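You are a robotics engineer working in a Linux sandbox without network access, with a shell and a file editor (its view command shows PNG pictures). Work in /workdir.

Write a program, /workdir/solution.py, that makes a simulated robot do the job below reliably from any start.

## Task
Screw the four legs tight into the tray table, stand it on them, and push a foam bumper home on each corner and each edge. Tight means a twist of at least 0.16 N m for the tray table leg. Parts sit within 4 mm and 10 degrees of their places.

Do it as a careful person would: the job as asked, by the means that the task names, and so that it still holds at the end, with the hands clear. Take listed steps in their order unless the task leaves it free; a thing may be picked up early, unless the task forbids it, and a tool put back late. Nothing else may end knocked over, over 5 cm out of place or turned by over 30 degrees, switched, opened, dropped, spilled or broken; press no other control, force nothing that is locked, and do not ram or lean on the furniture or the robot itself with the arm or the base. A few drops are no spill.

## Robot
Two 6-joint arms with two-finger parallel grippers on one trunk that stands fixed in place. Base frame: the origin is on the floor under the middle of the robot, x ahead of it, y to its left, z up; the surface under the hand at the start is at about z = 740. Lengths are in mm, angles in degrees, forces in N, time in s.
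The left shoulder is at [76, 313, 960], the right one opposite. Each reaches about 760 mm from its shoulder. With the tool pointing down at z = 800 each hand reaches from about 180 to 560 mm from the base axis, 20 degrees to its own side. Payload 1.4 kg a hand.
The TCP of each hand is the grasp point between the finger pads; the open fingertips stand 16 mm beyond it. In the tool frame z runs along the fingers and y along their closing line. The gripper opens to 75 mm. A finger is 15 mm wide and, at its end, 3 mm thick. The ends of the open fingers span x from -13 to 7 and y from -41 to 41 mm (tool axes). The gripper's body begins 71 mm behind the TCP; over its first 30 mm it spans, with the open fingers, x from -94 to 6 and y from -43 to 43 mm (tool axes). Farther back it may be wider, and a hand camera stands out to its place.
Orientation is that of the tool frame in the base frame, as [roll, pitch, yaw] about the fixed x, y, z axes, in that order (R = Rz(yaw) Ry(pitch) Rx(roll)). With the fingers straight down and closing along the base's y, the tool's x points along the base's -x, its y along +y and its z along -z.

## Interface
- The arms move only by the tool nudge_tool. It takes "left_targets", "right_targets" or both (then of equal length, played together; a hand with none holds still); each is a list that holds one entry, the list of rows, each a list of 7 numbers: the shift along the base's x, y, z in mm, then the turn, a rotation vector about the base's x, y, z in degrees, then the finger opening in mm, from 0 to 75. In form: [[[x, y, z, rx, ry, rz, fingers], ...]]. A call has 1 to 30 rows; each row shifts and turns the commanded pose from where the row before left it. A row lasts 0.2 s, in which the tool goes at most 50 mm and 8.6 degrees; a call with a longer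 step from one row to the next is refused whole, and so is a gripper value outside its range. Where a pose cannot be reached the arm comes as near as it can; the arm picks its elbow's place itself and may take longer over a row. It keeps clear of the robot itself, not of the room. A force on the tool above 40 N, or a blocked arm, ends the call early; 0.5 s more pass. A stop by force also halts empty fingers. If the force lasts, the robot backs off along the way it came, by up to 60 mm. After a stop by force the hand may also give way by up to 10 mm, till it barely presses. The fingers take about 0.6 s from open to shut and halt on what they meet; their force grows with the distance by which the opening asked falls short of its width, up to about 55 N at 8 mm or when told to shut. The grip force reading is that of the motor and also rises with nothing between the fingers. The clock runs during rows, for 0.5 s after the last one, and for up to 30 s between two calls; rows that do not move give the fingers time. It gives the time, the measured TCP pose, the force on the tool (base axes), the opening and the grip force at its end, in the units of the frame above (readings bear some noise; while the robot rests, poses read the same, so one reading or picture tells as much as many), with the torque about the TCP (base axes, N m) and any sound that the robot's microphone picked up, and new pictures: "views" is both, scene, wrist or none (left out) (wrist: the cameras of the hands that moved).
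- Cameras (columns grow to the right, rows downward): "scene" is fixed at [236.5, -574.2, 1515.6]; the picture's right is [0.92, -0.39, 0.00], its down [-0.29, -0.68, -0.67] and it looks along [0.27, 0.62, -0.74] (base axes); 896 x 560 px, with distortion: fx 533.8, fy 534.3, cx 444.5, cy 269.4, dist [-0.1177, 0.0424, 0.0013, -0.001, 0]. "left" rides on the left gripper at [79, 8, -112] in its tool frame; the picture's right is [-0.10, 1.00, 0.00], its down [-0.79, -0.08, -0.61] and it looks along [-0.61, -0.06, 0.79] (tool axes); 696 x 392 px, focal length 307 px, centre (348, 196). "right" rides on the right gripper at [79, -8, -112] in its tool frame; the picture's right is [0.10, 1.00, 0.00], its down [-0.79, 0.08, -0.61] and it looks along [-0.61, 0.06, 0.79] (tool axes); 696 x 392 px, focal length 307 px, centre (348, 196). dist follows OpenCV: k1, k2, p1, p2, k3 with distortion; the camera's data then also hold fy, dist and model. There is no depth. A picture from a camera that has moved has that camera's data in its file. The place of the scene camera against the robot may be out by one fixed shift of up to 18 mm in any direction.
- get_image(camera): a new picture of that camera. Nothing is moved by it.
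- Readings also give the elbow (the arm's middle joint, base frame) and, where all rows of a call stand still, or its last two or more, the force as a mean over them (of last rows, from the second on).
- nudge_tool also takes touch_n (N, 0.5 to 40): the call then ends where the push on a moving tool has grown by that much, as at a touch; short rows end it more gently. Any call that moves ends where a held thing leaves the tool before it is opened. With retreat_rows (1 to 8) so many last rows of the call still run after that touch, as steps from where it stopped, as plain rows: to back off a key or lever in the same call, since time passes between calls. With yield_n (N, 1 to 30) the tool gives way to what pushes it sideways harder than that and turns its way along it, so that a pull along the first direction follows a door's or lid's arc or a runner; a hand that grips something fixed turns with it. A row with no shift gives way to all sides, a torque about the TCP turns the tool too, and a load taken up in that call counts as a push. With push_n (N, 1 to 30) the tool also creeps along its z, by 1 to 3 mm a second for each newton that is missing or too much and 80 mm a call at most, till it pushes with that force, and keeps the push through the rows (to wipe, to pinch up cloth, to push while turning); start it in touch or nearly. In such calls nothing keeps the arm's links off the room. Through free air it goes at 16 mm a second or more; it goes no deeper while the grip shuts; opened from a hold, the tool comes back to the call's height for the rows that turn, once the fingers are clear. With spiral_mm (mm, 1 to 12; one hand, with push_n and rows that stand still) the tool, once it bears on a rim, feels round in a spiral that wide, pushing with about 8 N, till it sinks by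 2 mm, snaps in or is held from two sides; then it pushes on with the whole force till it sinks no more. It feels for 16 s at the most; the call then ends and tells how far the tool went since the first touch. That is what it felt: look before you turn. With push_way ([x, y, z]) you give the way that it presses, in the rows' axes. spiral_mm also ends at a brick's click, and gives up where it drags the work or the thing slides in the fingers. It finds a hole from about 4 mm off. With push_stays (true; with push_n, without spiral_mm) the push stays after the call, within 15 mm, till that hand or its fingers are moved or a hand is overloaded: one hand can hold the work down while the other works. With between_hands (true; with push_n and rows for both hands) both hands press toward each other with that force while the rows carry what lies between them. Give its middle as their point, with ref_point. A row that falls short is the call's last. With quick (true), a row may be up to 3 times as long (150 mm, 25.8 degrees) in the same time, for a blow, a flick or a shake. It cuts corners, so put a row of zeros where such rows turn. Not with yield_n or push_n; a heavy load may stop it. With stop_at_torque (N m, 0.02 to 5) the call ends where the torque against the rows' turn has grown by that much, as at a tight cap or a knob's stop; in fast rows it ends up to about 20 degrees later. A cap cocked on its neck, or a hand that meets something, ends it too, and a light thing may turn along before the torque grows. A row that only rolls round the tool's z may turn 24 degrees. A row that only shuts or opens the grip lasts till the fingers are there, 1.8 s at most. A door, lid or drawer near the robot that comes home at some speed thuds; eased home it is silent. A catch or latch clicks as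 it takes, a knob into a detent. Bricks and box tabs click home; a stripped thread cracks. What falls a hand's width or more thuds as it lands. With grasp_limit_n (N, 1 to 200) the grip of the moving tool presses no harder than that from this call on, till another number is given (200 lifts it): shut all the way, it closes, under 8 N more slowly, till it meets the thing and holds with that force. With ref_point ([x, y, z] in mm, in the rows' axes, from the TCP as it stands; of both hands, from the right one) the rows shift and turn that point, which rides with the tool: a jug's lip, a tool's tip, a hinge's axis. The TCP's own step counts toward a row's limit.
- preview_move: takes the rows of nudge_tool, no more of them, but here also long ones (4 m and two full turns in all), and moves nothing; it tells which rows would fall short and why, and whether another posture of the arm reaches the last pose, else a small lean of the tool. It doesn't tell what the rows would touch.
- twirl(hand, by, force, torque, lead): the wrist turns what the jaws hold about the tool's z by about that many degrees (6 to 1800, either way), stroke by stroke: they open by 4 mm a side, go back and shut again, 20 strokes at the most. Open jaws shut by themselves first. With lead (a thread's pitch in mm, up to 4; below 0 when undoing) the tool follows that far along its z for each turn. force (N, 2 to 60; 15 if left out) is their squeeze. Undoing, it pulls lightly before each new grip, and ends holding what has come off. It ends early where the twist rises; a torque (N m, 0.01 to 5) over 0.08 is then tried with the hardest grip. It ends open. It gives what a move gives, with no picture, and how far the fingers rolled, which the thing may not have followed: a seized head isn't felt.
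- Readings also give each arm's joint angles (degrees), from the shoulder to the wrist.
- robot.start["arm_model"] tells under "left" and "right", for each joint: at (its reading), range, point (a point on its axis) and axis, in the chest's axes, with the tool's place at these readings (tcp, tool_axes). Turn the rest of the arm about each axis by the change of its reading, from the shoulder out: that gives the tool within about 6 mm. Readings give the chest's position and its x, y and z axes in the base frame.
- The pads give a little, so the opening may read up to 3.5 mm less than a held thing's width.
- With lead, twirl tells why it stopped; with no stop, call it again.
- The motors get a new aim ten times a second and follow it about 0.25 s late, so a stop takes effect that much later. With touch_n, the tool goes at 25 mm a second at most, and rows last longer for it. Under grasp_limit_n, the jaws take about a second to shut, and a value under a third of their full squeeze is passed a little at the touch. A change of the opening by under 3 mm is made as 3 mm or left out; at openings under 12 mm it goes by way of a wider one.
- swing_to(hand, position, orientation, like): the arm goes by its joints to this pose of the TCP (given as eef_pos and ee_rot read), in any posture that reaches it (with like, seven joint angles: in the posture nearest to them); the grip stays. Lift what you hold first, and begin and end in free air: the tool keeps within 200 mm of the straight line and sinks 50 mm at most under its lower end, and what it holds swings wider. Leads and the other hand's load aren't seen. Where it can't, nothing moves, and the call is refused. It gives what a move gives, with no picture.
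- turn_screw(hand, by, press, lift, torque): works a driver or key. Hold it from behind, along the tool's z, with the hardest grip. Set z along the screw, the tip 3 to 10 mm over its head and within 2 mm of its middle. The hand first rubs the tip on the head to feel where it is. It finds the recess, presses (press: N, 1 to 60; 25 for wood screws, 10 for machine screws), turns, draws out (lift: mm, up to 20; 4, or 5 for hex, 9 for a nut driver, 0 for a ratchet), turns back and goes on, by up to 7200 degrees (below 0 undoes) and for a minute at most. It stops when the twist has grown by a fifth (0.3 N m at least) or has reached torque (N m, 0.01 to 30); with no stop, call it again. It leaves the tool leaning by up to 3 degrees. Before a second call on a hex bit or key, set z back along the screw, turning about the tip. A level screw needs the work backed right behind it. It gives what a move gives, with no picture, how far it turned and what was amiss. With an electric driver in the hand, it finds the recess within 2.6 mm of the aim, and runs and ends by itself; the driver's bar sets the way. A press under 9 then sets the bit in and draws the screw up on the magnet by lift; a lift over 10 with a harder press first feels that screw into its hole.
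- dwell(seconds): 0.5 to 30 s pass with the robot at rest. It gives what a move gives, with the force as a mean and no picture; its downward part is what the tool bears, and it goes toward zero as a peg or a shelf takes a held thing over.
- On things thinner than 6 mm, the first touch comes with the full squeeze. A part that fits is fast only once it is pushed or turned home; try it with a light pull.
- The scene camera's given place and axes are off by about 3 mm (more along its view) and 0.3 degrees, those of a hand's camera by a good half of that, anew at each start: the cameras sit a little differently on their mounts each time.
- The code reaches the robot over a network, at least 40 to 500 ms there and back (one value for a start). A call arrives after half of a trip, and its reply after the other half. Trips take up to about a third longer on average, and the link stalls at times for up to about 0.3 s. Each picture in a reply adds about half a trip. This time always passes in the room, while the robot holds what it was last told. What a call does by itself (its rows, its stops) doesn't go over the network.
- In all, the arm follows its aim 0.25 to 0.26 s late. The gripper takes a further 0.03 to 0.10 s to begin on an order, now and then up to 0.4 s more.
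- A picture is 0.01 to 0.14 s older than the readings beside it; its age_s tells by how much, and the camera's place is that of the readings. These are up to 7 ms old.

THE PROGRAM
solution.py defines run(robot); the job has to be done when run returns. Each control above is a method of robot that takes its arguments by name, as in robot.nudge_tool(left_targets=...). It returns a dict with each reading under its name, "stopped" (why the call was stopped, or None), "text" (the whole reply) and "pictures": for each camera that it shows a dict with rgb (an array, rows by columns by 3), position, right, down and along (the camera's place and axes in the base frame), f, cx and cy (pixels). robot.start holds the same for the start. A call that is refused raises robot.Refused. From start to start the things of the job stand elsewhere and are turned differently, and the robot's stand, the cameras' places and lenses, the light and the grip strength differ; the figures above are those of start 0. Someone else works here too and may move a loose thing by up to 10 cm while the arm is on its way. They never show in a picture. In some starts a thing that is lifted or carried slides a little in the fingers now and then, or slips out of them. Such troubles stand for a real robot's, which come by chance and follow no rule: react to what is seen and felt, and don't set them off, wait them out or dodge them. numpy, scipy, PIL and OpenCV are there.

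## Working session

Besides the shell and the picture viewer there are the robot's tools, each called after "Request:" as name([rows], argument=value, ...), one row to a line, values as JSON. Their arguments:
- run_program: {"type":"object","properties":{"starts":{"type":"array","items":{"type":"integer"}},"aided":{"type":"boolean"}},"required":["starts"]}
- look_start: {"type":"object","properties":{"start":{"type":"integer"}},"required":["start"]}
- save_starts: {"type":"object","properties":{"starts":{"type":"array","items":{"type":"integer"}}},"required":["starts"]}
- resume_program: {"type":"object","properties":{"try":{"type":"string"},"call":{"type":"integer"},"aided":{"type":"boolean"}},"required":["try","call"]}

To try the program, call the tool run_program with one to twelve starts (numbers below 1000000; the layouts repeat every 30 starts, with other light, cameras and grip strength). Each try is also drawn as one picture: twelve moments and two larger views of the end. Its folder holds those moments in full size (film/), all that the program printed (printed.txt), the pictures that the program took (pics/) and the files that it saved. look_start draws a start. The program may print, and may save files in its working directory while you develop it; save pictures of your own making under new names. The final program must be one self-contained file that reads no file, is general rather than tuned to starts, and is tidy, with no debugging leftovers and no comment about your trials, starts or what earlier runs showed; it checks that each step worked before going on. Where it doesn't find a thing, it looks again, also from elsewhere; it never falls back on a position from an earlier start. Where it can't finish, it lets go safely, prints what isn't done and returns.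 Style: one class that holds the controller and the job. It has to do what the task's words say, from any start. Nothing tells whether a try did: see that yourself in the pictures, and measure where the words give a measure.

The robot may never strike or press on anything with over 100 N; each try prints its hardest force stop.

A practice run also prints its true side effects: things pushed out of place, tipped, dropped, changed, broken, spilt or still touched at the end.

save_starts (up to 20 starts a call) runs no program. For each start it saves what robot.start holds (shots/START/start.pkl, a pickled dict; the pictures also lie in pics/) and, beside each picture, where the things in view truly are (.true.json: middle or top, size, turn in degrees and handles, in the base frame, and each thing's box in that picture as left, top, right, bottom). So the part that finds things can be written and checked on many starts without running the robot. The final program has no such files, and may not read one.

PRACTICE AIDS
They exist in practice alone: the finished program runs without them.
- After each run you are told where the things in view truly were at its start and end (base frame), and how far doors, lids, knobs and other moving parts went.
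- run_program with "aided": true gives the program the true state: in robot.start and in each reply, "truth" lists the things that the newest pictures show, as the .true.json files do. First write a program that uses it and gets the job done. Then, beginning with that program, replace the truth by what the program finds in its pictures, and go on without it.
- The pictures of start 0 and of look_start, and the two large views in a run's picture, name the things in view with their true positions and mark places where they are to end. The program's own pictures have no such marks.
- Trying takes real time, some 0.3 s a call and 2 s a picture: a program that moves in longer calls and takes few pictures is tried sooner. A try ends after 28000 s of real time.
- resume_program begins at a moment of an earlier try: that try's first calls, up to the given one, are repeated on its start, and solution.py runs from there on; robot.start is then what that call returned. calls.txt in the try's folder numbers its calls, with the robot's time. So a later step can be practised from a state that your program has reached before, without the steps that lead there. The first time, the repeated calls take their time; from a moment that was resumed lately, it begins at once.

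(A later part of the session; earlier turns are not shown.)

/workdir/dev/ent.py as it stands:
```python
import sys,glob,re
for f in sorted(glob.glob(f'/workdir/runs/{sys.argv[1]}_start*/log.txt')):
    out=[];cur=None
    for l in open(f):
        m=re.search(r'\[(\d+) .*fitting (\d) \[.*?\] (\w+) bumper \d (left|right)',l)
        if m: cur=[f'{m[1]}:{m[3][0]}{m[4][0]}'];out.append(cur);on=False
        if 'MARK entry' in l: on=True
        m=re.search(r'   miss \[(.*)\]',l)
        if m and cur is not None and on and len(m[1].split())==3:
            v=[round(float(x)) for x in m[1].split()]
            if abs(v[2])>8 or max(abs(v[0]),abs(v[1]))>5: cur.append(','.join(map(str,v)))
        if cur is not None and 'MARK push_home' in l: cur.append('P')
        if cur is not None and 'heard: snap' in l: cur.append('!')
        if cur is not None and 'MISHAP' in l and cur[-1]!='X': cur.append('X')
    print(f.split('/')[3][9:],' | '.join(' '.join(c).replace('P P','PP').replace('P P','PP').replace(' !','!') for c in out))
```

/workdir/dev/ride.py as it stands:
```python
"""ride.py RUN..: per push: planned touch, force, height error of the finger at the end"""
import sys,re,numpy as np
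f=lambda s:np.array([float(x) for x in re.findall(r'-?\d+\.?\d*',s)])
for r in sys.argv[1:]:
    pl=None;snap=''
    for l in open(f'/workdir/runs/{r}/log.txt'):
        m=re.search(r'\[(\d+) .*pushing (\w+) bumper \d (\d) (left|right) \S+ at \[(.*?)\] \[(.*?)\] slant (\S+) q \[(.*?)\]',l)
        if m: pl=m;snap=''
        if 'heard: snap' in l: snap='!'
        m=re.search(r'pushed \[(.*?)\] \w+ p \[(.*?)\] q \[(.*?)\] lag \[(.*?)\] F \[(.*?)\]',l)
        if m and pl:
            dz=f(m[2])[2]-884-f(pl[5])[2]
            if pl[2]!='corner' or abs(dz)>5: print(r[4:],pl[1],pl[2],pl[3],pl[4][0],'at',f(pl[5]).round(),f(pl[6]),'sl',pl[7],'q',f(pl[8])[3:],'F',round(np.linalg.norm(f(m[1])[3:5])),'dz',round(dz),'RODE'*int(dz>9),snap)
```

Request:
run_program(starts=[2,5,6,8,11,14,15,16,18,20,21,23], aided=true)

```text
start 2: the program ran to its end; ended at 1987 s after 730 calls; force stops 0; side effects: none; picture: runs/063_start2/film.png
truly, at the start (base frame, mm): tray table top middle [360.0, -40.0, 760.0], turned -90.0 degrees; tray table leg middle [507.0, 170.0, 761.0], turned 173.0 degrees; tray table leg middle [354.0, 388.0, 760.0], turned -176.0 degrees; tray table leg middle [462.0, 328.0, 762.0], turned -57.0 degrees; tray table leg middle [213.0, 442.0, 756.0], turned -80.0 degrees; corner bumper middle [321.0, 194.0, 762.0], turned 45.0 degrees; corner bumper middle [321.0, 294.0, 762.0], turned 45.0 degrees; corner bumper middle [231.0, 194.0, 762.0], turned 45.0 degrees; corner bumper middle [231.0, 294.0, 762.0], turned 45.0 degrees; long edge bumper middle [360.0, -261.0, 762.0], turned 0.0 degrees; short edge bumper middle [280.0, -386.0, 762.0], turned 0.0 degrees; long edge bumper middle [360.0, -323.0, 762.0], turned 0.0 degrees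; short edge bumper middle [440.0, -386.0, 762.0], turned 0.0 degrees; work board middle [360.0, -40.0, 743.0], turned -90.0 degrees; tray table leaflet middle [728.0, -60.0, 873.0], turned -88.0 degrees
truly, at the end (base frame, mm): tray table top middle [349.0, -18.0, 876.0], turned -88.0 degrees; tray table leg middle [278.0, 97.0, 811.0], turned -110.0 degrees; tray table leg middle [420.0, -132.0, 811.0], turned 89.0 degrees; tray table leg middle [411.0, 102.0, 811.0], turned -119.0 degrees; corner bumper middle [456.0, -165.0, 884.0], turned 47.0 degrees; corner bumper middle [444.0, 137.0, 884.0], turned 137.0 degrees; corner bumper middle [253.0, -172.0, 884.0], turned -43.0 degrees; corner bumper middle [242.0, 130.0, 884.0], turned -133.0 degrees; long edge bumper middle [463.0, -19.0, 761.0], turned -69.0 degrees; long edge bumper middle [459.0, -14.0, 884.0], turned 92.0 degrees; short edge bumper middle [355.0, -177.0, 884.0], turned 2.0 degrees
next_step: the leg 1 didn't find its stud
next_step: a move was stopped: out of reach
next_step: the long bumper 1 has come off the rim
next_step: no bumper can be brought to its place
next_step: no bumper can be brought to its place
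next_step: no bumper can be brought to its place
next_step: no bumper can be brought to its place
next_step: no bumper can be brought to its place
Not done: the long bumper 1 isn't pushed home
calls 730 time 1986.5 cpu 168 wall 2667

start 5: the program ran to its end; ended at 1753 s after 601 calls; force stops 1, the hardest at 48 N; side effects: none; picture: runs/063_start5/film.png
truly, at the start (base frame, mm): tray table top middle [360.0, 60.0, 760.0], turned -90.0 degrees; tray table leg middle [406.0, 440.0, 761.0], turned 136.0 degrees; tray table leg middle [580.0, 20.0, 756.0], turned 155.0 degrees; tray table leg middle [405.0, 385.0, 811.0], turned 12.0 degrees; tray table leg middle [482.0, 381.0, 762.0], turned -148.0 degrees; corner bumper middle [321.0, 294.0, 762.0], turned 45.0 degrees; corner bumper middle [321.0, 394.0, 762.0], turned 45.0 degrees; corner bumper middle [231.0, 294.0, 762.0], turned 45.0 degrees; corner bumper middle [231.0, 394.0, 762.0], turned 45.0 degrees; long edge bumper middle [360.0, -161.0, 762.0], turned 0.0 degrees; short edge bumper middle [280.0, -286.0, 762.0], turned 0.0 degrees; long edge bumper middle [360.0, -223.0, 762.0], turned 0.0 degrees; short edge bumper middle [440.0, -286.0, 762.0], turned 0.0 degrees; work board middle [360.0, 60.0, 743.0], turned -90.0 degrees; tray table leaflet middle [710.0, 86.0, 873.0], turned -96.0 degrees
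truly, at the end (base frame, mm): tray table top middle [361.0, 75.0, 876.0], turned -88.0 degrees; tray table leg middle [298.0, -44.0, 811.0], turned 28.0 degrees; corner bumper middle [458.0, 229.0, 884.0], turned 137.0 degrees; corner bumper middle [256.0, 223.0, 884.0], turned -133.0 degrees; corner bumper middle [467.0, -73.0, 884.0], turned 47.0 degrees; corner bumper middle [265.0, -79.0, 884.0], turned -43.0 degrees; long edge bumper middle [251.0, 72.0, 884.0], turned -88.0 degrees; short edge bumper middle [357.0, 235.0, 884.0], turned -178.0 degrees; long edge bumper middle [471.0, 78.0, 884.0], turned 92.0 degrees; short edge bumper middle [366.0, -85.0, 884.0], turned 2.0 degrees
The table is assembled.
calls 601 time 1752.9 cpu 126 wall 2377

start 6: the program ran to its end; ended at 1978 s after 669 calls; force stops 0; side effects: none; picture: runs/063_start6/film.png
truly, at the start (base frame, mm): tray table top middle [360.0, 110.0, 760.0], turned -90.0 degrees; tray table leg middle [547.0, 486.0, 760.0], turned -76.0 degrees; tray table leg middle [396.0, 598.0, 756.0], turned -93.0 degrees; tray table leg middle [555.0, 151.0, 759.0], turned -17.0 degrees; tray table leg middle [519.0, 272.0, 762.0], turned -5.0 degrees; corner bumper middle [321.0, 344.0, 762.0], turned 45.0 degrees; corner bumper middle [321.0, 444.0, 762.0], turned 45.0 degrees; corner bumper middle [231.0, 344.0, 762.0], turned 45.0 degrees; corner bumper middle [231.0, 444.0, 762.0], turned 45.0 degrees; long edge bumper middle [360.0, -111.0, 762.0], turned 0.0 degrees; short edge bumper middle [280.0, -236.0, 762.0], turned 0.0 degrees; long edge bumper middle [360.0, -173.0, 762.0], turned 0.0 degrees; short edge bumper middle [440.0, -236.0, 762.0], turned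 0.0 degrees; work board middle [360.0, 110.0, 743.0], turned -90.0 degrees; tray table leaflet middle [684.0, 120.0, 873.0], turned -90.0 degrees
truly, at the end (base frame, mm): tray table top middle [351.0, 142.0, 876.0], turned -86.0 degrees; tray table leg middle [409.0, 263.0, 811.0], turned 0.0 degrees; tray table leg middle [293.0, 20.0, 811.0], turned -10.0 degrees; tray table leg middle [276.0, 253.0, 811.0], turned 2.0 degrees; corner bumper middle [463.0, -2.0, 884.0], turned 49.0 degrees; corner bumper middle [441.0, 300.0, 884.0], turned 139.0 degrees; corner bumper middle [261.0, -17.0, 884.0], turned -41.0 degrees; corner bumper middle [239.0, 285.0, 884.0], turned -131.0 degrees; long edge bumper middle [461.0, 150.0, 884.0], turned 94.0 degrees; short edge bumper middle [339.0, 301.0, 884.0], turned -176.0 degrees; long edge bumper middle [241.0, 134.0, 884.0], turned -86.0 degrees; short edge bumper middle [363.0, -18.0, 884.0], turned 4.0 degrees
The table is assembled.
calls 669 time 1978.2 cpu 171 wall 2639

start 8: the program ran to its end; ended at 1707 s after 591 calls; force stops 1, the hardest at 40 N; side effects: none; picture: runs/063_start8/film.png
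truly, at the start (base frame, mm): tray table top middle [358.0, 12.0, 760.0], turned 177.0 degrees; tray table leg middle [346.0, 177.0, 761.0], turned -116.0 degrees; tray table leg middle [517.0, 385.0, 761.0], turned -56.0 degrees; tray table leg middle [519.0, 196.0, 761.0], turned -97.0 degrees; tray table leg middle [422.0, 359.0, 762.0], turned 152.0 degrees; corner bumper middle [321.0, 294.0, 762.0], turned 45.0 degrees; corner bumper middle [321.0, 394.0, 762.0], turned 45.0 degrees; corner bumper middle [231.0, 294.0, 762.0], turned 45.0 degrees; corner bumper middle [231.0, 394.0, 762.0], turned 45.0 degrees; long edge bumper middle [360.0, -161.0, 762.0], turned 0.0 degrees; short edge bumper middle [280.0, -286.0, 762.0], turned 0.0 degrees; long edge bumper middle [360.0, -223.0, 762.0], turned 0.0 degrees; short edge bumper middle [440.0, -286.0, 762.0], turned 0.0 degrees; work board middle [360.0, 60.0, 743.0], turned -90.0 degrees; tray table leaflet middle [690.0, 79.0, 873.0], turned -88.0 degrees
truly, at the end (base frame, mm): tray table top middle [395.0, 73.0, 876.0], turned -107.0 degrees; tray table leg middle [493.0, 165.0, 811.0], turned 56.0 degrees; tray table leg middle [365.0, 204.0, 811.0], turned -59.0 degrees; corner bumper middle [255.0, -43.0, 884.0], turned -62.0 degrees; corner bumper middle [536.0, 188.0, 884.0], turned 118.0 degrees; corner bumper middle [342.0, 247.0, 884.0], turned -152.0 degrees; long edge bumper middle [501.0, 41.0, 884.0], turned 73.0 degrees; short edge bumper middle [442.0, 226.0, 884.0], turned 163.0 degrees
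The table is assembled.
calls 591 time 1707.0 cpu 131 wall 2356

start 11: the program ran to its end; ended at 2206 s after 702 calls; force stops 0; side effects: none; picture: runs/063_start11/film.png
truly, at the start (base frame, mm): tray table top middle [330.0, 56.0, 760.0], turned 88.0 degrees; tray table leg middle [414.0, 359.0, 761.0], turned 100.0 degrees; tray table leg middle [286.0, 473.0, 761.0], turned 174.0 degrees; tray table leg middle [528.0, 84.0, 761.0], turned 151.0 degrees; tray table leg middle [530.0, 412.0, 761.0], turned -130.0 degrees; corner bumper middle [321.0, 294.0, 762.0], turned 45.0 degrees; corner bumper middle [321.0, 394.0, 762.0], turned 45.0 degrees; corner bumper middle [231.0, 294.0, 762.0], turned 45.0 degrees; corner bumper middle [231.0, 394.0, 762.0], turned 45.0 degrees; long edge bumper middle [360.0, -161.0, 762.0], turned 0.0 degrees; short edge bumper middle [280.0, -286.0, 762.0], turned 0.0 degrees; long edge bumper middle [360.0, -223.0, 762.0], turned 0.0 degrees; short edge bumper middle [440.0, -286.0, 762.0], turned 0.0 degrees; work board middle [360.0, 60.0, 743.0], turned -90.0 degrees
truly, at the end (base frame, mm): tray table top middle [352.0, 80.0, 876.0], turned 93.0 degrees; tray table leg middle [278.0, 193.0, 811.0], turned -52.0 degrees; tray table leg middle [411.0, 201.0, 811.0], turned -112.0 degrees; corner bumper middle [444.0, 238.0, 884.0], turned 138.0 degrees; corner bumper middle [462.0, -64.0, 884.0], turned 48.0 degrees; corner bumper middle [241.0, 225.0, 884.0], turned -132.0 degrees; short edge bumper middle [342.0, 240.0, 884.0], turned -177.0 degrees; long edge bumper middle [461.0, 87.0, 884.0], turned 93.0 degrees; short edge bumper middle [361.0, -79.0, 884.0], turned 3.0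 degrees
next_step: a move was stopped: stopped in row 6 (left hand): the held thing left the tool; the commanded pose is now the measured one
The table is assembled.
calls 702 time 2206.2 cpu 177 wall 2885

start 14: the program ran to its end; ended at 1701 s after 612 calls; force stops 1, the hardest at 48 N; side effects: none; picture: runs/063_start14/film.png
truly, at the start (base frame, mm): tray table top middle [444.0, 110.0, 760.0], turned 0.0 degrees; tray table leg middle [509.0, 292.0, 761.0], turned -69.0 degrees; tray table leg middle [457.0, 376.0, 761.0], turned -151.0 degrees; tray table leg middle [468.0, 522.0, 761.0], turned -64.0 degrees; tray table leg middle [228.0, 215.0, 760.0], turned -108.0 degrees; corner bumper middle [371.0, 344.0, 762.0], turned 45.0 degrees; corner bumper middle [371.0, 444.0, 762.0], turned 45.0 degrees; corner bumper middle [281.0, 344.0, 762.0], turned 45.0 degrees; corner bumper middle [281.0, 444.0, 762.0], turned 45.0 degrees; long edge bumper middle [410.0, -111.0, 762.0], turned 0.0 degrees; short edge bumper middle [330.0, -236.0, 762.0], turned 0.0 degrees; long edge bumper middle [410.0, -173.0, 762.0], turned 0.0 degrees; short edge bumper middle [490.0, -236.0, 762.0], turned 0.0 degrees; work board middle [410.0, 110.0, 743.0], turned -90.0 degrees
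truly, at the end (base frame, mm): tray table top middle [376.0, 124.0, 876.0], turned 92.0 degrees; tray table leg middle [305.0, 239.0, 811.0], turned -14.0 degrees; tray table leg middle [439.0, 243.0, 811.0], turned 39.0 degrees; corner bumper middle [472.0, 279.0, 884.0], turned 137.0 degrees; corner bumper middle [482.0, -23.0, 884.0], turned 47.0 degrees; corner bumper middle [280.0, -30.0, 884.0], turned -43.0 degrees; corner bumper middle [269.0, 272.0, 884.0], turned -133.0 degrees; long edge bumper middle [266.0, 120.0, 884.0], turned -88.0 degrees; short edge bumper middle [370.0, 284.0, 884.0], turned -178.0 degrees; long edge bumper middle [486.0, 128.0, 884.0], turned 92.0 degrees; short edge bumper middle [381.0, -36.0, 884.0], turned 2.0 degrees
The table is assembled.
calls 612 time 1701.0 cpu 147 wall 2342

start 15: the program ran to its end; ended at 1674 s after 615 calls; force stops 0; side effects: none; picture: runs/063_start15/film.png
truly, at the start (base frame, mm): tray table top middle [460.0, -40.0, 760.0], turned -90.0 degrees; tray table leg middle [536.0, 365.0, 761.0], turned -27.0 degrees; tray table leg middle [627.0, 124.0, 761.0], turned 25.0 degrees; tray table leg middle [630.0, 190.0, 761.0], turned -150.0 degrees; tray table leg middle [557.0, 233.0, 762.0], turned 142.0 degrees; corner bumper middle [421.0, 194.0, 762.0], turned 45.0 degrees; corner bumper middle [421.0, 294.0, 762.0], turned 45.0 degrees; corner bumper middle [331.0, 194.0, 762.0], turned 45.0 degrees; corner bumper middle [331.0, 294.0, 762.0], turned 45.0 degrees; long edge bumper middle [460.0, -261.0, 762.0], turned 0.0 degrees; short edge bumper middle [380.0, -386.0, 762.0], turned 0.0 degrees; long edge bumper middle [460.0, -323.0, 762.0], turned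 0.0 degrees; short edge bumper middle [540.0, -386.0, 762.0], turned 0.0 degrees; work board middle [460.0, -40.0, 743.0], turned -90.0 degrees
truly, at the end (base frame, mm): tray table top middle [355.0, -37.0, 876.0], turned -91.0 degrees; tray table leg middle [291.0, 81.0, 811.0], turned 107.0 degrees; tray table leg middle [425.0, 78.0, 811.0], turned 85.0 degrees; tray table leg middle [419.0, -155.0, 811.0], turned -35.0 degrees; corner bumper middle [250.0, -186.0, 884.0], turned -46.0 degrees; corner bumper middle [460.0, 112.0, 884.0], turned 134.0 degrees; corner bumper middle [453.0, -191.0, 884.0], turned 44.0 degrees; corner bumper middle [257.0, 116.0, 884.0], turned -136.0 degrees; long edge bumper middle [465.0, -40.0, 884.0], turned 89.0 degrees; short edge bumper middle [351.0, -197.0, 884.0], turned -1.0 degrees; long edge bumper middle [245.0, -35.0, 884.0], turned -91.0 degrees; short edge bumper middle [359.0, 123.0, 884.0], turned 179.0 degrees
The table is assembled.
calls 615 time 1674.3 cpu 123 wall 2280

start 16: the program ran to its end; ended at 780 s after 299 calls; force stops 0; side effects: tray leg3 on the floor; tray leg4 on the floor; picture: runs/063_start16/film.png
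truly, at the start (base frame, mm): tray table top middle [360.0, -90.0, 760.0], turned -90.0 degrees; tray table leg middle [626.0, 155.0, 756.0], turned 143.0 degrees; tray table leg middle [551.0, 20.0, 759.0], turned 24.0 degrees; tray table leg middle [574.0, -80.0, 757.0], turned 32.0 degrees; tray table leg middle [605.0, 79.0, 779.0], turned -38.0 degrees; corner bumper middle [321.0, 144.0, 762.0], turned 45.0 degrees; corner bumper middle [321.0, 244.0, 762.0], turned 45.0 degrees; corner bumper middle [231.0, 144.0, 762.0], turned 45.0 degrees; corner bumper middle [231.0, 244.0, 762.0], turned 45.0 degrees; long edge bumper middle [360.0, -311.0, 762.0], turned 0.0 degrees; short edge bumper middle [280.0, -436.0, 762.0], turned 0.0 degrees; long edge bumper middle [360.0, -373.0, 762.0], turned 0.0 degrees; short edge bumper middle [440.0, -436.0, 762.0], turned 0.0 degrees; work board middle [360.0, -90.0, 743.0], turned -90.0 degrees
truly, at the end (base frame, mm): tray table top middle [359.0, -93.0, 760.0], turned -90.0 degrees; tray table leg middle [618.0, 161.0, 756.0], turned 143.0 degrees; tray table leg middle [425.0, -211.0, 825.0], turned 15.0 degrees; corner bumper middle [321.0, 144.0, 762.0], turned 45.0 degrees; corner bumper middle [321.0, 244.0, 762.0], turned 45.0 degrees; long edge bumper middle [360.0, -311.0, 762.0], turned 0.0 degrees; short edge bumper middle [280.0, -436.0, 762.0], turned 0.0 degrees; long edge bumper middle [360.0, -373.0, 762.0], turned 0.0 degrees; short edge bumper middle [440.0, -436.0, 762.0], turned 0.0 degrees
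next_step: a move was stopped: stopped in row 17 (left hand): the held thing left the tool; the commanded pose is now the measured one
next_step: the leg 1 was not found
next_step: the leg 1 was not found
next_step: the leg 1 was not found
next_step: the leg 2 was not found
next_step: the leg 2 was not found
next_step: the leg 2 was not found
Not done: the leg 1 isn't screwed tight; the leg 2 isn't screwed tight; the leg 3 isn't screwed tight; the table doesn't stand on its legs; the corner bumper 1 isn't pushed home; the corner bumper 2 isn't pushed home; the corner bumper 3 isn't pushed home; the corner bumper 4 isn't pushed home; the long bumper 1 isn't pushed home; the long bumper 2 isn't pushed home; the short bumper 1 isn't pushed home; the short bumper 2 isn't pushed home
calls 299 time 780.4 cpu 114 wall 880

start 18: the program ran to its end; ended at 1957 s after 622 calls; force stops 0; side effects: none; picture: runs/063_start18/film.png
truly, at the start (base frame, mm): tray table top middle [410.0, 60.0, 760.0], turned -90.0 degrees; tray table leg middle [248.0, 129.0, 761.0], turned -32.0 degrees; tray table leg middle [566.0, 124.0, 761.0], turned 166.0 degrees; tray table leg middle [672.0, 282.0, 756.0], turned 163.0 degrees; tray table leg middle [505.0, 277.0, 762.0], turned -59.0 degrees; corner bumper middle [371.0, 294.0, 762.0], turned 45.0 degrees; corner bumper middle [371.0, 394.0, 762.0], turned 45.0 degrees; corner bumper middle [281.0, 294.0, 762.0], turned 45.0 degrees; corner bumper middle [281.0, 394.0, 762.0], turned 45.0 degrees; long edge bumper middle [410.0, -161.0, 762.0], turned 0.0 degrees; short edge bumper middle [330.0, -286.0, 762.0], turned 0.0 degrees; long edge bumper middle [410.0, -223.0, 762.0], turned 0.0 degrees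; short edge bumper middle [490.0, -286.0, 762.0], turned 0.0 degrees; work board middle [410.0, 60.0, 743.0], turned -90.0 degrees
truly, at the end (base frame, mm): tray table top middle [332.0, 93.0, 876.0], turned -83.0 degrees; tray table leg middle [384.0, 218.0, 811.0], turned 39.0 degrees; tray table leg middle [251.0, 201.0, 811.0], turned 55.0 degrees; corner bumper middle [452.0, -44.0, 884.0], turned 52.0 degrees; corner bumper middle [413.0, 256.0, 884.0], turned 142.0 degrees; corner bumper middle [251.0, -70.0, 884.0], turned -38.0 degrees; corner bumper middle [213.0, 230.0, 884.0], turned -128.0 degrees; long edge bumper middle [223.0, 79.0, 884.0], turned -83.0 degrees; short edge bumper middle [352.0, -65.0, 884.0], turned 7.0 degrees; long edge bumper middle [441.0, 107.0, 884.0], turned 97.0 degrees; short edge bumper middle [312.0, 252.0, 884.0], turned -173.0 degrees
The table is assembled.
calls 622 time 1956.3 cpu 139 wall 2541

start 20: the program ran to its end; ended at 1110 s after 379 calls; force stops 0; side effects: none; picture: runs/063_start20/film.png
truly, at the start (base frame, mm): tray table top middle [360.0, 60.0, 760.0], turned -90.0 degrees; tray table leg middle [559.0, 31.0, 755.0], turned -5.0 degrees; tray table leg middle [511.0, 285.0, 761.0], turned 169.0 degrees; tray table leg middle [575.0, 162.0, 756.0], turned -26.0 degrees; tray table leg middle [447.0, 292.0, 761.0], turned 18.0 degrees; corner bumper middle [321.0, 294.0, 762.0], turned 45.0 degrees; corner bumper middle [321.0, 394.0, 762.0], turned 45.0 degrees; corner bumper middle [231.0, 294.0, 762.0], turned 45.0 degrees; corner bumper middle [231.0, 394.0, 762.0], turned 45.0 degrees; long edge bumper middle [360.0, -161.0, 762.0], turned 0.0 degrees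; short edge bumper middle [280.0, -286.0, 762.0], turned 0.0 degrees; long edge bumper middle [360.0, -223.0, 762.0], turned 0.0 degrees; short edge bumper middle [440.0, -286.0, 762.0], turned 0.0 degrees; work board middle [360.0, 60.0, 743.0], turned -90.0 degrees; tray table leaflet middle [710.0, 118.0, 873.0], turned -90.0 degrees
truly, at the end (base frame, mm): tray table top middle [335.0, 84.0, 876.0], turned -86.0 degrees; tray table leg middle [259.0, 196.0, 811.0], turned 10.0 degrees; tray table leg middle [393.0, 206.0, 811.0], turned -124.0 degrees; corner bumper middle [425.0, 242.0, 884.0], turned 139.0 degrees; corner bumper middle [447.0, -59.0, 884.0], turned 49.0 degrees; corner bumper middle [231.0, 294.0, 762.0], turned 45.0 degrees; corner bumper middle [193.0, 229.0, 884.0], turned -136.0 degrees; long edge bumper middle [360.0, -161.0, 762.0], turned 0.0 degrees; short edge bumper middle [280.0, -286.0, 762.0], turned 0.0 degrees; long edge bumper middle [360.0, -223.0, 762.0], turned 0.0 degrees; short edge bumper middle [440.0, -286.0, 762.0], turned 0.0 degrees
next_step: the corner bumper 4 can't be pushed from anywhere
next_step: the corner bumper 4 can't be pushed from anywhere
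next_step: the corner bumper 4 can't be pushed from anywhere
next_step: the corner bumper 4 can't be pushed from anywhere
next_step: the corner bumper 4 can't be pushed from anywhere
next_step: the corner bumper 4 can't be pushed from anywhere
next_step: the corner bumper 4 can't be pushed from anywhere
Not done: the corner bumper 3 isn't pushed home; the corner bumper 4 isn't pushed home; the long bumper 1 isn't pushed home; the long bumper 2 isn't pushed home; the short bumper 1 isn't pushed home; the short bumper 2 isn't pushed home
calls 379 time 1109.7 cpu 89 wall 1400

start 21: the program ran to its end; ended at 2083 s after 736 calls; force stops 0; side effects: none; picture: runs/063_start21/film.png
truly, at the start (base frame, mm): tray table top middle [313.0, -53.0, 760.0], turned 86.0 degrees; tray table leg middle [400.0, 380.0, 761.0], turned -134.0 degrees; tray table leg middle [414.0, 304.0, 761.0], turned -134.0 degrees; tray table leg middle [537.0, 220.0, 761.0], turned -91.0 degrees; tray table leg middle [513.0, 336.0, 761.0], turned 120.0 degrees; corner bumper middle [321.0, 194.0, 762.0], turned 45.0 degrees; corner bumper middle [321.0, 294.0, 762.0], turned 45.0 degrees; corner bumper middle [231.0, 194.0, 762.0], turned 45.0 degrees; corner bumper middle [231.0, 294.0, 762.0], turned 45.0 degrees; long edge bumper middle [360.0, -261.0, 762.0], turned 0.0 degrees; short edge bumper middle [280.0, -386.0, 762.0], turned 0.0 degrees; long edge bumper middle [360.0, -323.0, 762.0], turned 0.0 degrees; short edge bumper middle [440.0, -386.0, 762.0], turned 0.0 degrees; work board middle [360.0, -40.0, 743.0], turned -90.0 degrees; tray table leaflet middle [709.0, -97.0, 873.0], turned -98.0 degrees
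truly, at the end (base frame, mm): tray table top middle [337.0, -43.0, 876.0], turned 82.0 degrees; tray table leg middle [287.0, 83.0, 811.0], turned -5.0 degrees; tray table leg middle [254.0, -149.0, 811.0], turned 19.0 degrees; tray table leg middle [419.0, 64.0, 811.0], turned -39.0 degrees; corner bumper middle [416.0, -206.0, 884.0], turned 37.0 degrees; corner bumper middle [216.0, -178.0, 884.0], turned -53.0 degrees; corner bumper middle [458.0, 93.0, 884.0], turned 127.0 degrees; corner bumper middle [258.0, 121.0, 884.0], turned -143.0 degrees; long edge bumper middle [359.0, -261.0, 762.0], turned 0.0 degrees; short edge bumper middle [315.0, -201.0, 884.0], turned -8.0 degrees; long edge bumper middle [446.0, -58.0, 884.0], turned 82.0 degrees; short edge bumper middle [359.0, 116.0, 884.0], turned 172.0 degrees
next_step: the leg 4 didn't find its stud
next_step: a move was stopped: stopped in row 6 (left hand): the held thing left the tool; the commanded pose is now the measured one
next_step: a move was stopped: stopped in row 8 (left hand): the held thing left the tool; the commanded pose is now the measured one
next_step: no bumper can be brought to its place
next_step: no bumper can be brought to its place
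next_step: no bumper can be brought to its place
next_step: no bumper can be brought to its place
next_step: no bumper can be brought to its place
Not done: the long bumper 2 isn't pushed home
calls 736 time 2082.8 cpu 154 wall 2737

start 23: the program ran to its end; ended at 2165 s after 691 calls; force stops 0; side effects: none; picture: runs/063_start23/film.png
truly, at the start (base frame, mm): tray table top middle [380.0, -65.0, 760.0], turned -178.0 degrees; tray table leg middle [423.0, 119.0, 761.0], turned -127.0 degrees; tray table leg middle [421.0, 289.0, 761.0], turned -137.0 degrees; tray table leg middle [584.0, 156.0, 756.0], turned 161.0 degrees; tray table leg middle [418.0, 361.0, 761.0], turned -136.0 degrees; corner bumper middle [321.0, 194.0, 762.0], turned 45.0 degrees; corner bumper middle [321.0, 294.0, 762.0], turned 45.0 degrees; corner bumper middle [231.0, 194.0, 762.0], turned 45.0 degrees; corner bumper middle [231.0, 294.0, 762.0], turned 45.0 degrees; long edge bumper middle [360.0, -261.0, 762.0], turned 0.0 degrees; short edge bumper middle [280.0, -386.0, 762.0], turned 0.0 degrees; long edge bumper middle [360.0, -323.0, 762.0], turned 0.0 degrees; short edge bumper middle [440.0, -386.0, 762.0], turned 0.0 degrees; work board middle [360.0, -40.0, 743.0], turned -90.0 degrees
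truly, at the end (base frame, mm): tray table top middle [353.0, -35.0, 876.0], turned 86.0 degrees; tray table leg middle [427.0, 78.0, 811.0], turned -176.0 degrees; tray table leg middle [412.0, -156.0, 811.0], turned -149.0 degrees; tray table leg middle [294.0, 87.0, 811.0], turned -74.0 degrees; corner bumper middle [464.0, 110.0, 884.0], turned 131.0 degrees; corner bumper middle [444.0, -192.0, 884.0], turned 41.0 degrees; corner bumper middle [262.0, 123.0, 884.0], turned -139.0 degrees; long edge bumper middle [463.0, -42.0, 884.0], turned 86.0 degrees; short edge bumper middle [363.0, 125.0, 884.0], turned 176.0 degrees; long edge bumper middle [243.0, -27.0, 884.0], turned -94.0 degrees; short edge bumper middle [342.0, -194.0, 884.0], turned -4.0 degrees
next_step: a move was stopped: stopped in row 10 (left hand): the held thing left the tool; the commanded pose is now the measured one
next_step: a move was stopped: stopped in row 6 (left hand): the held thing left the tool; the commanded pose is now the measured one
next_step: the leg 1 didn't find its stud
The table is assembled.
calls 691 time 2164.6 cpu 143 wall 2890
```

```bash
cd /workdir; exec 2>&1; python3 dev/ent.py 063 | cut -c1-300; cat dev/w.sh; python3 dev/ride.py 063_start{2,5,6,8,11,14,15,18,20,21,23} | grep RODE | sed 's/  */ /g; s/\. / /g; s/\.\]/]/g'; grep -h "heard: \(pop\|thud\)" runs/063*/log.txt | wc -l; grep "heard: \(pop\|thud\)\|STOPPED" runs/063*/log.txt | cut -c10-150
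```

```text
11 310:cl P! | 336:cl PP! | 380:cr P! | 425:cr P! | 456:ll -9,0,-1 PPPPPPP! | 548:ll PPP! | 595:sr PPP! | 651:sl 6,-2,-1 PPP!
14 294:cl P! | 318:cl P! | 356:cr P! | 401:cr P! | 427:ll 0,-6,5 P! | 471:ll PP! | 513:sr PPP! | 568:sl -7,-2,0 PPP!
15 293:cl P! | 321:cl P! | 358:cr P! | 395:cr P! | 421:lr PP! | 473:ll PP! | 509:sr 10,-1,-1 PPP! | 564:sl -6,-1,0 PPP!
16 
18 300:cl P! | 326:cl P! | 366:cr P! | 406:cl PP! | 441:lr PPP! | 495:ll -12,-10,2 P! | 529:sr 7,-2,0 PPP! | 579:sl PPP!
2 320:cl PP! | 352:cl -12,1,0 P! | 394:cr P! | 430:cr P! | 456:lr 3,13,-8 P X P X | 519:lr PPPP! | 586:sr PPP! | 634:sl PPP! X
20 277:cl P! | 313:cr P! | 339:cl -12,-2,1 P X P X P X P X P X P X P X
21 389:cl P! | 414:cl P! | 452:cr -5,-16,-5 P! | 496:cr PP! | 530:lr 0,-9,-3 -1,-7,-2 4,-7,-2 2,-6,-2 PPP! | 590:sr 8,-2,0 PPP! | 644:sl PPP! X
23 367:cl P! | 392:cl PP! | 438:cr P! | 473:cr P! | 501:lr P! | 538:ll PP! | 577:sr 10,1,0 PPP! | 626:sl PPPPPP!
5 244:cl P! | 270:cl P! | 310:cr P! | 347:cr P! | 373:ll PPP! | 439:ll 0,-9,-2 2,-8,-2 PPP! | 495:sr PPP! | 549:sl 9,2,-1 PPP!
6 305:cl P! | 340:cr P! | 377:cl P! | 419:cr P! | 446:ll PPP! | 498:ll PPP! | 547:sr -7,0,-1 PPP! | 604:sl -6,1,-1 PPPPP!
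8 282:cl P! | 307:cl P! | 343:cr P! | 378:cr -14,0,0 P! | 406:lr PP! | 457:ll 6,9,7 P! | 484:sr PPP! | 542:sl PPP!
#!/bin/bash
# w.sh RUN from to : only plans and troubles
awk -v a=$2 -v b=$3 '{n=substr($1,2)+0; if ($1 ~ /^\[/ && n>=a && n<=b) print}' /workdir/runs/$1/log.txt | grep -E "${G:-MISHAP|STOPPED|fitting.*left|fitting.*right|pushing.*hold|SOUND|MARK (find|rake|tip|shift|set_down|end)}" | sed -e 's/ (the readings are from after the stop)//; s/a move was stopped: //; s/array//; s/  */ /g; s/ bumper//; s/ at \[[^]]*\] \[[^]]*\]//' | cut -c1-${W:-140}
start5 406 long 0 r at [125 -4 -6] [-0.6 0.1 -0.8] sl 0.0 q [ 13 -19 -30] F 9 dz 25 RODE 
start14 536 short 1 r at [-75 -4 -6] [ 0.6 0.1 -0.8] sl 0.0 q [14 22 43] F 9 dz 29 RODE 
4
start11/log.txt:[130 432] STOPPED stopped in row 6 (left hand): the held thing left the tool; the commanded pose is now the measured one
start11/log.txt:[448 1414] STOPPED stopped in row 18 (right hand): the arm was blocked; the commanded pose is now the measured one
start11/log.txt:[451 1418] STOPPED stopped in row 3 (right hand): the held thing left the tool; the commanded pose is now the measured one
start14/log.txt:[493 1394] STOPPED stopped in row 14 (right hand): the arm was blocked (hand on something outside); the commanded pose is now
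start14/log.txt:[508 1430] STOPPED stopped in row 18 (left hand): the arm was blocked (hand on something outside); the commanded pose is now 
start14/log.txt:[544 1517] STOPPED stopped in row 3 (right hand): the force on the tool passed its limit at 48 N (the readings are from after
start16/log.txt:[147 426] STOPPED stopped in row 17 (left hand): the held thing left the tool; the commanded pose is now the measured one
start16/log.txt:[149 428] SOUND heard: thud, thud
start16/log.txt:[231 630] SOUND heard: thud, thud
start18/log.txt:[436 1386] STOPPED stopped in row 18 (left hand): the arm was blocked (hand on something outside); the commanded pose is now 
start2/log.txt:[379 1077] STOPPED stopped in row 18 (left hand): the arm was blocked (hand on something outside); the commanded pose is now t
start2/log.txt:[477 1326] SOUND heard: thud
start20/log.txt:[270 832] STOPPED stopped in row 14 (right hand): the arm was blocked (arm near the robot's body); the commanded pose is now 
start21/log.txt:[173 538] STOPPED stopped in row 6 (left hand): the held thing left the tool; the commanded pose is now the measured one
start21/log.txt:[316 952] STOPPED stopped in row 8 (left hand): the held thing left the tool; the commanded pose is now the measured one
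start21/log.txt:[525 1508] STOPPED stopped in row 17 (right hand): the arm was blocked (hand on something outside); the commanded pose is now
start23/log.txt:[159 543] STOPPED stopped in row 10 (left hand): the held thing left the tool; the commanded pose is now the measured one
start23/log.txt:[159 543] SOUND heard: thud
start23/log.txt:[174 576] STOPPED stopped in row 6 (left hand): the held thing left the tool; the commanded pose is now the measured one
start23/log.txt:[424 1350] STOPPED stopped in row 17 (left hand): the arm was blocked; the commanded pose is now the measured one
start23/log.txt:[496 1558] STOPPED stopped in row 19 (right hand): the arm was blocked (hand on something outside); the commanded pose is now
start5/log.txt:[414 1235] STOPPED stopped in row 3 (right hand): the force on the tool passed its limit at 48 N (the readings are from after 
start8/log.txt:[508 1482] STOPPED stopped in row 19 (right hand): the force on the tool passed its limit at 40 N (the readings are from after
start8/log.txt:[574 1670] STOPPED stopped in row 20 (right hand): the arm was blocked (hand on something outside); the commanded pose is now 
```

```bash
cd /workdir; exec 2>&1; cat src/g_legs.py
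```

```text
    # -------------------------------------------------------------------------------------- legs

    def leg_grasps(self, name):
        """Grasps across a leg from all sides but below, in its frame, with their costs."""
        turns = spin(2, self.random.uniform(0, 360, 8000)) @ spin(1, self.random.uniform(0, 360, 8000))
        poses = self.place(name) @ turns
        turns = turns[(poses[:, 2, 2] < -0.3) & (np.abs(poses[:, 2, 1]) < 0.7)].repeat(8, 0)
        along = self.random.uniform(-52, 52, len(turns))
        grasps = shift(0, 0, along) @ turns
        depth = self.off_the_ground(name, grasps, GRASP_OPENING)
        behind = (LEG_HALF + along * np.sign(turns[:, 2, 2])) * np.abs(turns[:, 2, 2]) - depth
        costs = depth / 8 + 4 * (self.place(name) @ turns)[:, 2, 1] ** 2 + (along / 52) ** 4
        keep = (depth < 12) & (behind < 50)
        return (grasps @ shift(0, 0, -depth))[keep], costs[keep]

    def top_grasp(self, hand, name):
        """The best grasp from above on the foot of a standing leg, or None."""
        grasps = shift(0, 0, LEG_HALF - TOP_GRIP) @ pointing_down(np.arange(0, 360, 7.5))
        costs = self.feasible(hand, (self.place(name) @ grasps)[:, None] @ WITHDRAWING, 0, LEG_OPENING, [name])
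        return grasps[np.argmin(costs)] if np.isfinite(costs.min()) else None

    def stand_up(self, name, hand):
        """Stands a leg on its bored end near this hand, or lays it so that this can be done next."""
        grasps, costs = self.leg_grasps(name)
        turns = spin(2, np.arange(0, 360, 15))
        moves = self.moves[name] = self.moves[name] + 1
        spots = self.resting_places(name, shift(0, 0, [LEG_HALF]), 28 if moves < 3 else 18)
        distance = length((spots[:, :3, 3] - BASE[hand])[:, :2])
        spots, distance = (part[(distance > 260) & (distance < 480)] for part in (spots, distance))
        plan = self.plan_move(name, HANDS, grasps, costs + 3 * grasps[:, 2, 2] + 3, GRASP_OPENING,
                              (spots[:, None] @ turns).reshape(-1, 4, 4),
                              np.repeat(np.maximum(distance - 430, 0) / 30, len(turns)))
        if plan is None or plan.cost > 6 + 3 * moves:
            lying = self.resting_places(name, turns @ shift(0, 0, 15) @ spin(1, 90.9), 14)
            outward = (lying[:, :3, 3] - BASE["left"]) * [1, 1, 0]
            wishes = 3 * (1 + (unit(outward) * lying[:, :3, 2]).sum(1)) + np.abs(length(outward) - 430) / 60
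            rolled = (lying[:, None] @ turns).reshape(-1, 4, 4)
            laying = self.plan_move(name, HANDS, grasps, costs, GRASP_OPENING, rolled, wishes.repeat(len(turns)))
            if plan is None or laying and laying.cost + 1 + 3 * moves < plan.cost:
                plan = laying
        if plan is None:
            return False
        self.pick_up(plan.hand, name, plan.grasp, GRASP_OPENING, 30)
        self.set_down(plan.hand, plan.target, GRASP_OPENING)
        return True

    def rake(self, name):
        """Rolls a leg that lies out of reach toward the robot, under the flat of a finger.

        The fingertip must not slide off the leg's near side, which would squirt it away.  So where
        the board's edge may stop the leg, the stroke is no longer than the finger's overhang.
        """
        leg, room, plans = self.place(name), self.clearance(self.spheres_of([name]), [name], floor=False), []
        turn, lean, roll, overhang, along = grid(np.arange(-40, 41, 10), (50, 55, 60), (-90, 90),
                                                 (15, 25, 35, 45, 55, 65), (-20, 0, 20))
        for hand in HANDS:
            away = unit(np.cross(leg[:3, 2], Z))
            away *= np.sign(away @ (leg[:3, 3] - BASE[hand]))
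            tips = leg[:3, 3] + np.outer(along, leg[:3, 2]) + np.outer(overhang, away) + 40 * Z
            poses = shift(*tips.T) @ pointing_down(heading(away) + turn, lean) @ spin(2, roll) @ shift(0, 0, -16)
            for _ in range(6):
                poses = shift(0, 0, -gap_to_kind("leg", inverse(leg) @ poses, 0)) @ poses
            ends = placed_spheres(shift(*-np.outer(overhang, away).T) @ leg, SHAPES["leg"].spheres)
            is_level = self.floor(ends).max(1) <= self.ground(leg[None, :3, 3])
            rolled = np.where(is_level, overhang, overhang / 2 - 4)
            stroke = np.outer(2 * rolled, 0.09 * Z - away)
            ways = np.stack([shift(*share * stroke.T) @ shift(0, 0, up) @ poses for share, up in
                             ((0, 30), (0, 10), (0, 0), (0, 0), (0.5, 0), (1, 0), (1.1, 25))], 1)
            ends = placed_spheres(shift(*-np.outer(rolled, away).T) @ leg, SHAPES["leg"].spheres)
            costs = (turn / 25) ** 2 + np.abs(along) / 20 - rolled / 5
            costs[self.clearance(ends, [name], floor=False) < min(8, room)] = np.inf
            costs = self.feasible(hand, ways, costs, 0, [name])
            plans.append((costs.min(), hand, ways[np.argmin(costs)], rolled[np.argmin(costs)] * away))
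        cost, hand, way, rolled = min(plans, key=lambda plan: plan[0])
        if not np.isfinite(cost):
            return False
        self.arms[hand].opening = 0.0
        self.travel(hand, self.joints_for(hand, way[0]), hold=2)
        self.look(hand)
        self.exert({hand: (way[1:], np.outer([0, 0, 1, 1, 1, 0], -2 * Z))}, 0.25, least=np.array([1, 1, 3, 1, 1, 3]))
        self.things[name].pose = shift(*-rolled) @ leg
        self.loosen(name, (12, 5, 3, 0, 0, 5))
        return True

    def stud(self, index):
        return carry(self.place("tray"), STUDS)[index]

    def over_stud(self, hand, index, height, rolls):
        """Tool poses that point down at a stud from this height, at these rolls about it."""
        stud = self.stud(index)
        return shift(*stud + height * Z) @ pointing_down(heading(stud - BASE[hand]) + rolls)

    def bore(self, name, index):
        """Where the bored end of a leg is, as seen from the foot of a stud."""
        return (self.place(name) @ shift(0, 0, -LEG_HALF))[:3, 3] - self.stud(index)

    def set_on_stud(self, hand, name, index):
        """Takes a standing leg by its foot and taps it down on a stud till it slips over."""
        def lowered_to(height):
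            poses = self.holding(hand, shift(*self.stud(index)) @ shift(0, 0, LEG_HALF + np.asarray(height)))
            turn = heading(self.stud(index) - BASE[hand]) + 70 - heading(-poses[..., :3, 0])
            return shift(*self.stud(index)) @ spin(2, turn) @ shift(*-self.stud(index)) @ poses

        self.pick_up(hand, name, self.top_grasp(hand, name), LEG_OPENING, 29)
        self.travel(hand, self.joints_for(hand, lowered_to(34)), hold=2)
        rings = [(0, 4), (1.4, 6), (2.7, 10)]
        for rings in (rings[:2], rings):
            self.check_hold(hand)
            correction, way = np.zeros(3), lowered_to([36, 36, 27, 18, 8.5])
            for spot in (radius * spin(2, 360 * i / count)[:3, 0] for radius, count in rings for i in range(count)):
                path = self.joints_for(hand, shift(*spot + correction) @ way)
                path[:, 4:], path[:2, 0] = self.arms[hand].aim[4:], path[:2, 0] + [-1.2, -0.6]
                self.drive({hand: path}, 0.22, 1, {hand: 0})
                miss = self.bore(name, index)
                if miss[2] < 12.5:
                    self.glide(hand, shift(0, 0, 1 - miss[2]) @ self.place(hand), 0.2, 1)
                    if self.bore(name, index)[2] < 10:
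                        self.seat(name, index, shift(*STUDS[index] + (LEG_HALF + 5) * Z))
                        self.things[name].turned = 0
                        return
                correction[:2] += 0.8 * np.clip(spot - miss, -6, 6)[:2]
            self.glide(hand, lowered_to(28), 0.3)
        raise RuntimeError(f"the {name} didn't find its stud")

    def seat(self, name, index, pose, spread=(0.3, 0.3, 1.5, 0.3, 0.3, 0.3)):
        """From now on a part has this pose on the tray."""
        self.put(name, self.place("tray") @ pose, np.zeros(6))
        thing = self.things[name]
        thing.pose, thing.parent, thing.seat = pose, "tray", index
        self.loosen(name, spread)

    def twist_felt(self, hand):
        return self.reply[hand + "_ft_torque"][2]

    def screw_in(self, hand, name):
        """Turns a leg down its stud, the last of it in small steps, till it bears well over the twist asked."""
        leg = self.things[name]

        def turning(first, last, height=-1.5):
            return self.over_stud(hand, leg.seat, 2 * LEG_HALF - TOP_GRIP + 2 + height,
                                  np.linspace(first, last, int(abs(last - first) / 8) + 2)[1:])

        rolls = np.arange(110, -111, -5.0)
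        rolls = rolls[slack(self.joints_for(hand, self.over_stud(hand, leg.seat, 110, rolls))) > 2]
        if len(rolls) < 18:
            raise RuntimeError(f"the {name} is out of reach")
        self.park(OTHER[hand])
        roll = wrapped(heading(-self.place(hand)[:3, 0]) - heading(self.stud(leg.seat) - BASE[hand]))
        self.clasp(hand, name, 29, 28)
        twist = 0
        for step in range(90):
            if roll - rolls[-1] < 12:
                self.glide(hand, turning(roll, rolls[0], 1), 2.2, 1, fingers=(LEG_OPENING, 0))
                roll = rolls[0]
                if abs(self.arms[hand].width - 28) > 4:
                    self.things[name].lost = leg.turned < 300
                    raise RuntimeError(f"the {hand} hand lost the {name}")
            turn = min(max(THREAD - 35 - leg.turned, 5 if twist > 0.12 else 11), roll - rolls[-1])
            leg = self.things[name]
            leg.turned, roll = leg.turned + turn, roll - turn
            self.exert({hand: (turning(roll + turn, roll), np.zeros(3))}, 2 if turn > 12 else 0.7)
            twist = self.twist_felt(hand)
            if twist > 0.33 and turn < 12:
                self.seat(name, leg.seat, shift(*STUDS[leg.seat] + (LEG_HALF + 0.3) * Z))
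                self.done.add(name)
                break
            if twist > 0.2 and turn >= 12:
                leg.turned = max(leg.turned, THREAD)
        self.release(hand, LEG_OPENING)
        self.loosen("tray", (3, 3, 0, 0, 0, 1.5))

    def reachable_studs(self, motion=np.eye(4)):
        """For each stud its nearer hand, and how far beyond that hand's reach it lies."""
        studs = carry(motion @ self.place("tray"), STUDS)
        distances = np.array([length((studs - BASE[hand])[..., :2]) for hand in HANDS])
        return distances.argmin(0), np.maximum(distances.min(0) - 462, 0)

    def next_leg_step(self):
        """Does whatever brings the legs nearer to being tight on their studs."""
        nearer, beyond = self.reachable_studs()
        for name in LEGS:
            index = self.things[name].seat
            if index is not None and name not in self.done:
                hand = HANDS[nearer[index]]
                self.reach(hand, name, self.top_grasp(hand, name), LEG_OPENING)
                return self.screw_in(hand, name)
        taken = [self.things[name].seat for name in LEGS]
        loose = [name for name in LEGS if self.things[name].seat is None and self.is_known(name)]
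        studs = sorted((index for index in range(4) if index not in taken and beyond[index] == 0),
                       key=lambda index: (-nearer[index], -self.stud(index)[0]))
        if not studs:
            return self.shift_tray()
        for index in studs:
            hand = HANDS[nearer[index]]
            for name in loose:
                if self.place(name)[2, 2] > 0.97 and self.top_grasp(hand, name) is not None:
                    self.set_on_stud(hand, name, index)
                    return self.screw_in(hand, name)
        slab = placed_spheres(self.place("tray"), SHAPES["tray"].spheres)
        loose.sort(key=lambda name: self.place(name)[0, 3] / 3 + between(self.spheres_of([name]), slab))
        for name in loose:
            self.confirm(name)
            if self.stand_up(name, HANDS[nearer[studs[0]]]):
                return None
        for name in loose:
            if self.rake(name):
                return None
        raise RuntimeError("no loose leg is within reach")

    # ------------------------------------------------------------------------ moving the whole tray

    def table_parts(self):
        return ["tray"] + self.riders("tray")

    def plan_both_hands(self, parts, ways, costs, motions):
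        """The best ways, one for each hand, on which the hands hold two parts of the table and keep apart."""
        options = []
        for hand, name in zip(HANDS, parts):
            others = [part for part in self.table_parts() if part != name]
            totals = self.feasible(hand, ways[hand], costs[hand], LEG_OPENING, [name], 3, carried=(others, motions))
            best = np.argsort(totals)[:min(24, np.isfinite(totals).sum())]
            if not len(best):
                return None
            spheres = self.spheres_at(hand, self.joints_for(hand, ways[hand][best]), LEG_OPENING)
            options.append((best, totals[best], spheres[..., SPARSE, :]))
        (left, left_costs, left_spheres), (right, right_costs, right_spheres) = options
        gaps = between(left_spheres[:, None], right_spheres[None]).min(-1)
        totals = np.where(gaps > ARM_GAP + 6, left_costs[:, None] + right_costs + 80 / np.maximum(gaps, 1), np.inf)
        i, j = np.unravel_index(np.argmin(totals), totals.shape)
        if not np.isfinite(totals[i, j]):
            return None
        return SimpleNamespace(parts=parts, motions=motions, cost=totals[i, j],
                               ways={"left": ways["left"][left[i]], "right": ways["right"][right[j]]})

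    def take_table(self, plan, squeeze):
        """Each hand grips a leg or a stud; the first two poses of its way lead in to the grasp."""
        grasps = {hand: inverse(self.place(name)) @ plan.ways[hand][1] for hand, name in zip(HANDS, plan.parts)}
        for hand, name in zip(HANDS, plan.parts):
            self.reach(hand, name, grasps[hand], LEG_OPENING, inverse(plan.ways[hand][1]) @ plan.ways[hand][0])
            self.clasp(hand, name, 29 if name in LEGS else 8, squeeze)

    def shift_tray(self):
        """Slides the tray by two legs or studs to where the free studs are in reach and it lies across."""
        tray, board = self.place("tray"), self.place("board")
        taken = [self.things[name].seat for name in LEGS]
        skew = wrapped(90 - heading(tray[:3, 0]), 180)
        turns = np.r_[skew * np.array([0, 0.33, 0.67, 1]), skew - 16, skew + 16, skew - 180 * np.sign(skew)]
        x, y, turn = grid(np.arange(max(board[0, 3] - 130, 330), 440, 15), board[1, 3] + np.arange(-120, 121, 15), turns)
        share = np.linspace(0, 1, 7)
        motions = (shift(np.outer(x - tray[0, 3], share), np.outer(y - tray[1, 3], share), 0) @ shift(*tray[:3, 3])
                   @ spin(2, np.outer(turn, share)) @ shift(*-tray[:3, 3]))
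        free = [index for index in range(4) if index not in taken]
        beyond = self.reachable_studs(shift(8, 0, 0) @ motions[:, -1])[1][:, free]
        rim = np.concatenate([block(np.linspace(-153, 153, 14), (-103, 103), [6]),
                              block((-153, 153), np.linspace(-103, 103, 10), [6])])
        rim = placed_spheres(motions[:, 1:] @ tray, np.c_[rim, np.full(len(rim), 12)])
        gaps = self.gap_from([name for name in self.things if name not in self.table_parts()], rim).min(-1)
        costs = ((beyond > 0).sum(1) * 3 + beyond.sum(1) / 20 + np.abs(wrapped(turn - skew, 180)) / 8
                 + np.maximum(12 - gaps, 0) / 4 + length(np.c_[x - tray[0, 3], y - tray[1, 3]]) / 100)
        yaw, lean = grid(np.arange(0, 360, 15), np.arange(-30, 51, 10))
        on_leg, on_stud = pointing_down(yaw, lean), pointing_down(yaw, lean) @ shift(-2, 0, -12)
        on_stud = shift(0, 0, 2.5 - tip_height(on_stud, 0)) @ on_stud
        handles = [(name, shift(*self.stud(self.things[name].seat) + (2 * LEG_HALF - TOP_GRIP) * Z) @ on_leg)
                   for name in LEGS if name in self.done]
        handles += [("tray", shift(*self.stud(index)) @ on_stud) for index in free]
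        pairs = sorted(((left, right) for left in handles for right in handles if left is not right),
                       key=lambda pair: sum(length((grasps[0, :3, 3] - BASE[hand])[:2]) ** 2
                                            for hand, (_, grasps) in zip(HANDS, pair)))[:4]
        order = np.argsort(costs + self.random.uniform(0, 0.5, len(costs)))
        for goal in np.r_[order[:4], order[4:200:10]]:
            steps = np.concatenate([motions[goal, :1], motions[goal], motions[goal, -1:]])
            for pair in pairs:
                ways = {hand: steps @ grasps[:, None] for hand, (_, grasps) in zip(HANDS, pair)}
                for way in ways.values():
                    way[:, [0, -1]] = way[:, [0, -1]] @ WITHDRAWING[1]
                plan = self.plan_both_hands([name for name, _ in pair], ways,
                                            dict.fromkeys(HANDS, np.abs(lean) / 25), steps)
                if plan:
                    return self.drag(plan)
        raise RuntimeError("the tray can't be slid into reach")

    def drag(self, plan):
        """Slides the tray along with both hands, pulling as hard as its friction asks."""
        self.take_table(plan, 10)
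        motions = plan.motions[1:-1]
        tray, starts = self.place("tray"), np.array([self.place(hand)[:3, 3] for hand in HANDS])
        corners = carry(motions @ tray, block((-120, 120), (-85, 85), [0]))
        rubbing = unit(np.diff(corners, axis=0)) * TRAY_FRICTION / 4
        grips = carry(motions[1:], starts)
        span, middle = grips[:, 0] - grips[:, 1], grips.mean(1, keepdims=True)
        couple = np.cross(np.cross(corners[1:] - middle, rubbing).sum(1) * Z, span) / length(span)[:, None] ** 2
        self.exert({hand: (motions[1:] @ self.place(hand), rubbing.sum(1) / 2 + SIDE[hand] * couple)
                    for hand in HANDS}, 0.3, 2)
        self.relax(*HANDS)
        ends = np.array([self.place(hand)[:3, 3] for hand in HANDS])
        turn = spin(2, heading(ends[0] - ends[1]) - heading(starts[0] - starts[1]))
        self.things["tray"].pose = shift(*ends.mean(0)[:2], 0) @ turn @ shift(*-starts.mean(0)[:2], 0) @ tray
        self.loosen("tray", (5, 5, 0, 0, 0, 2.5))
        for hand in HANDS:
            self.release(hand, LEG_OPENING + 10)
        self.confirm("tray")
```

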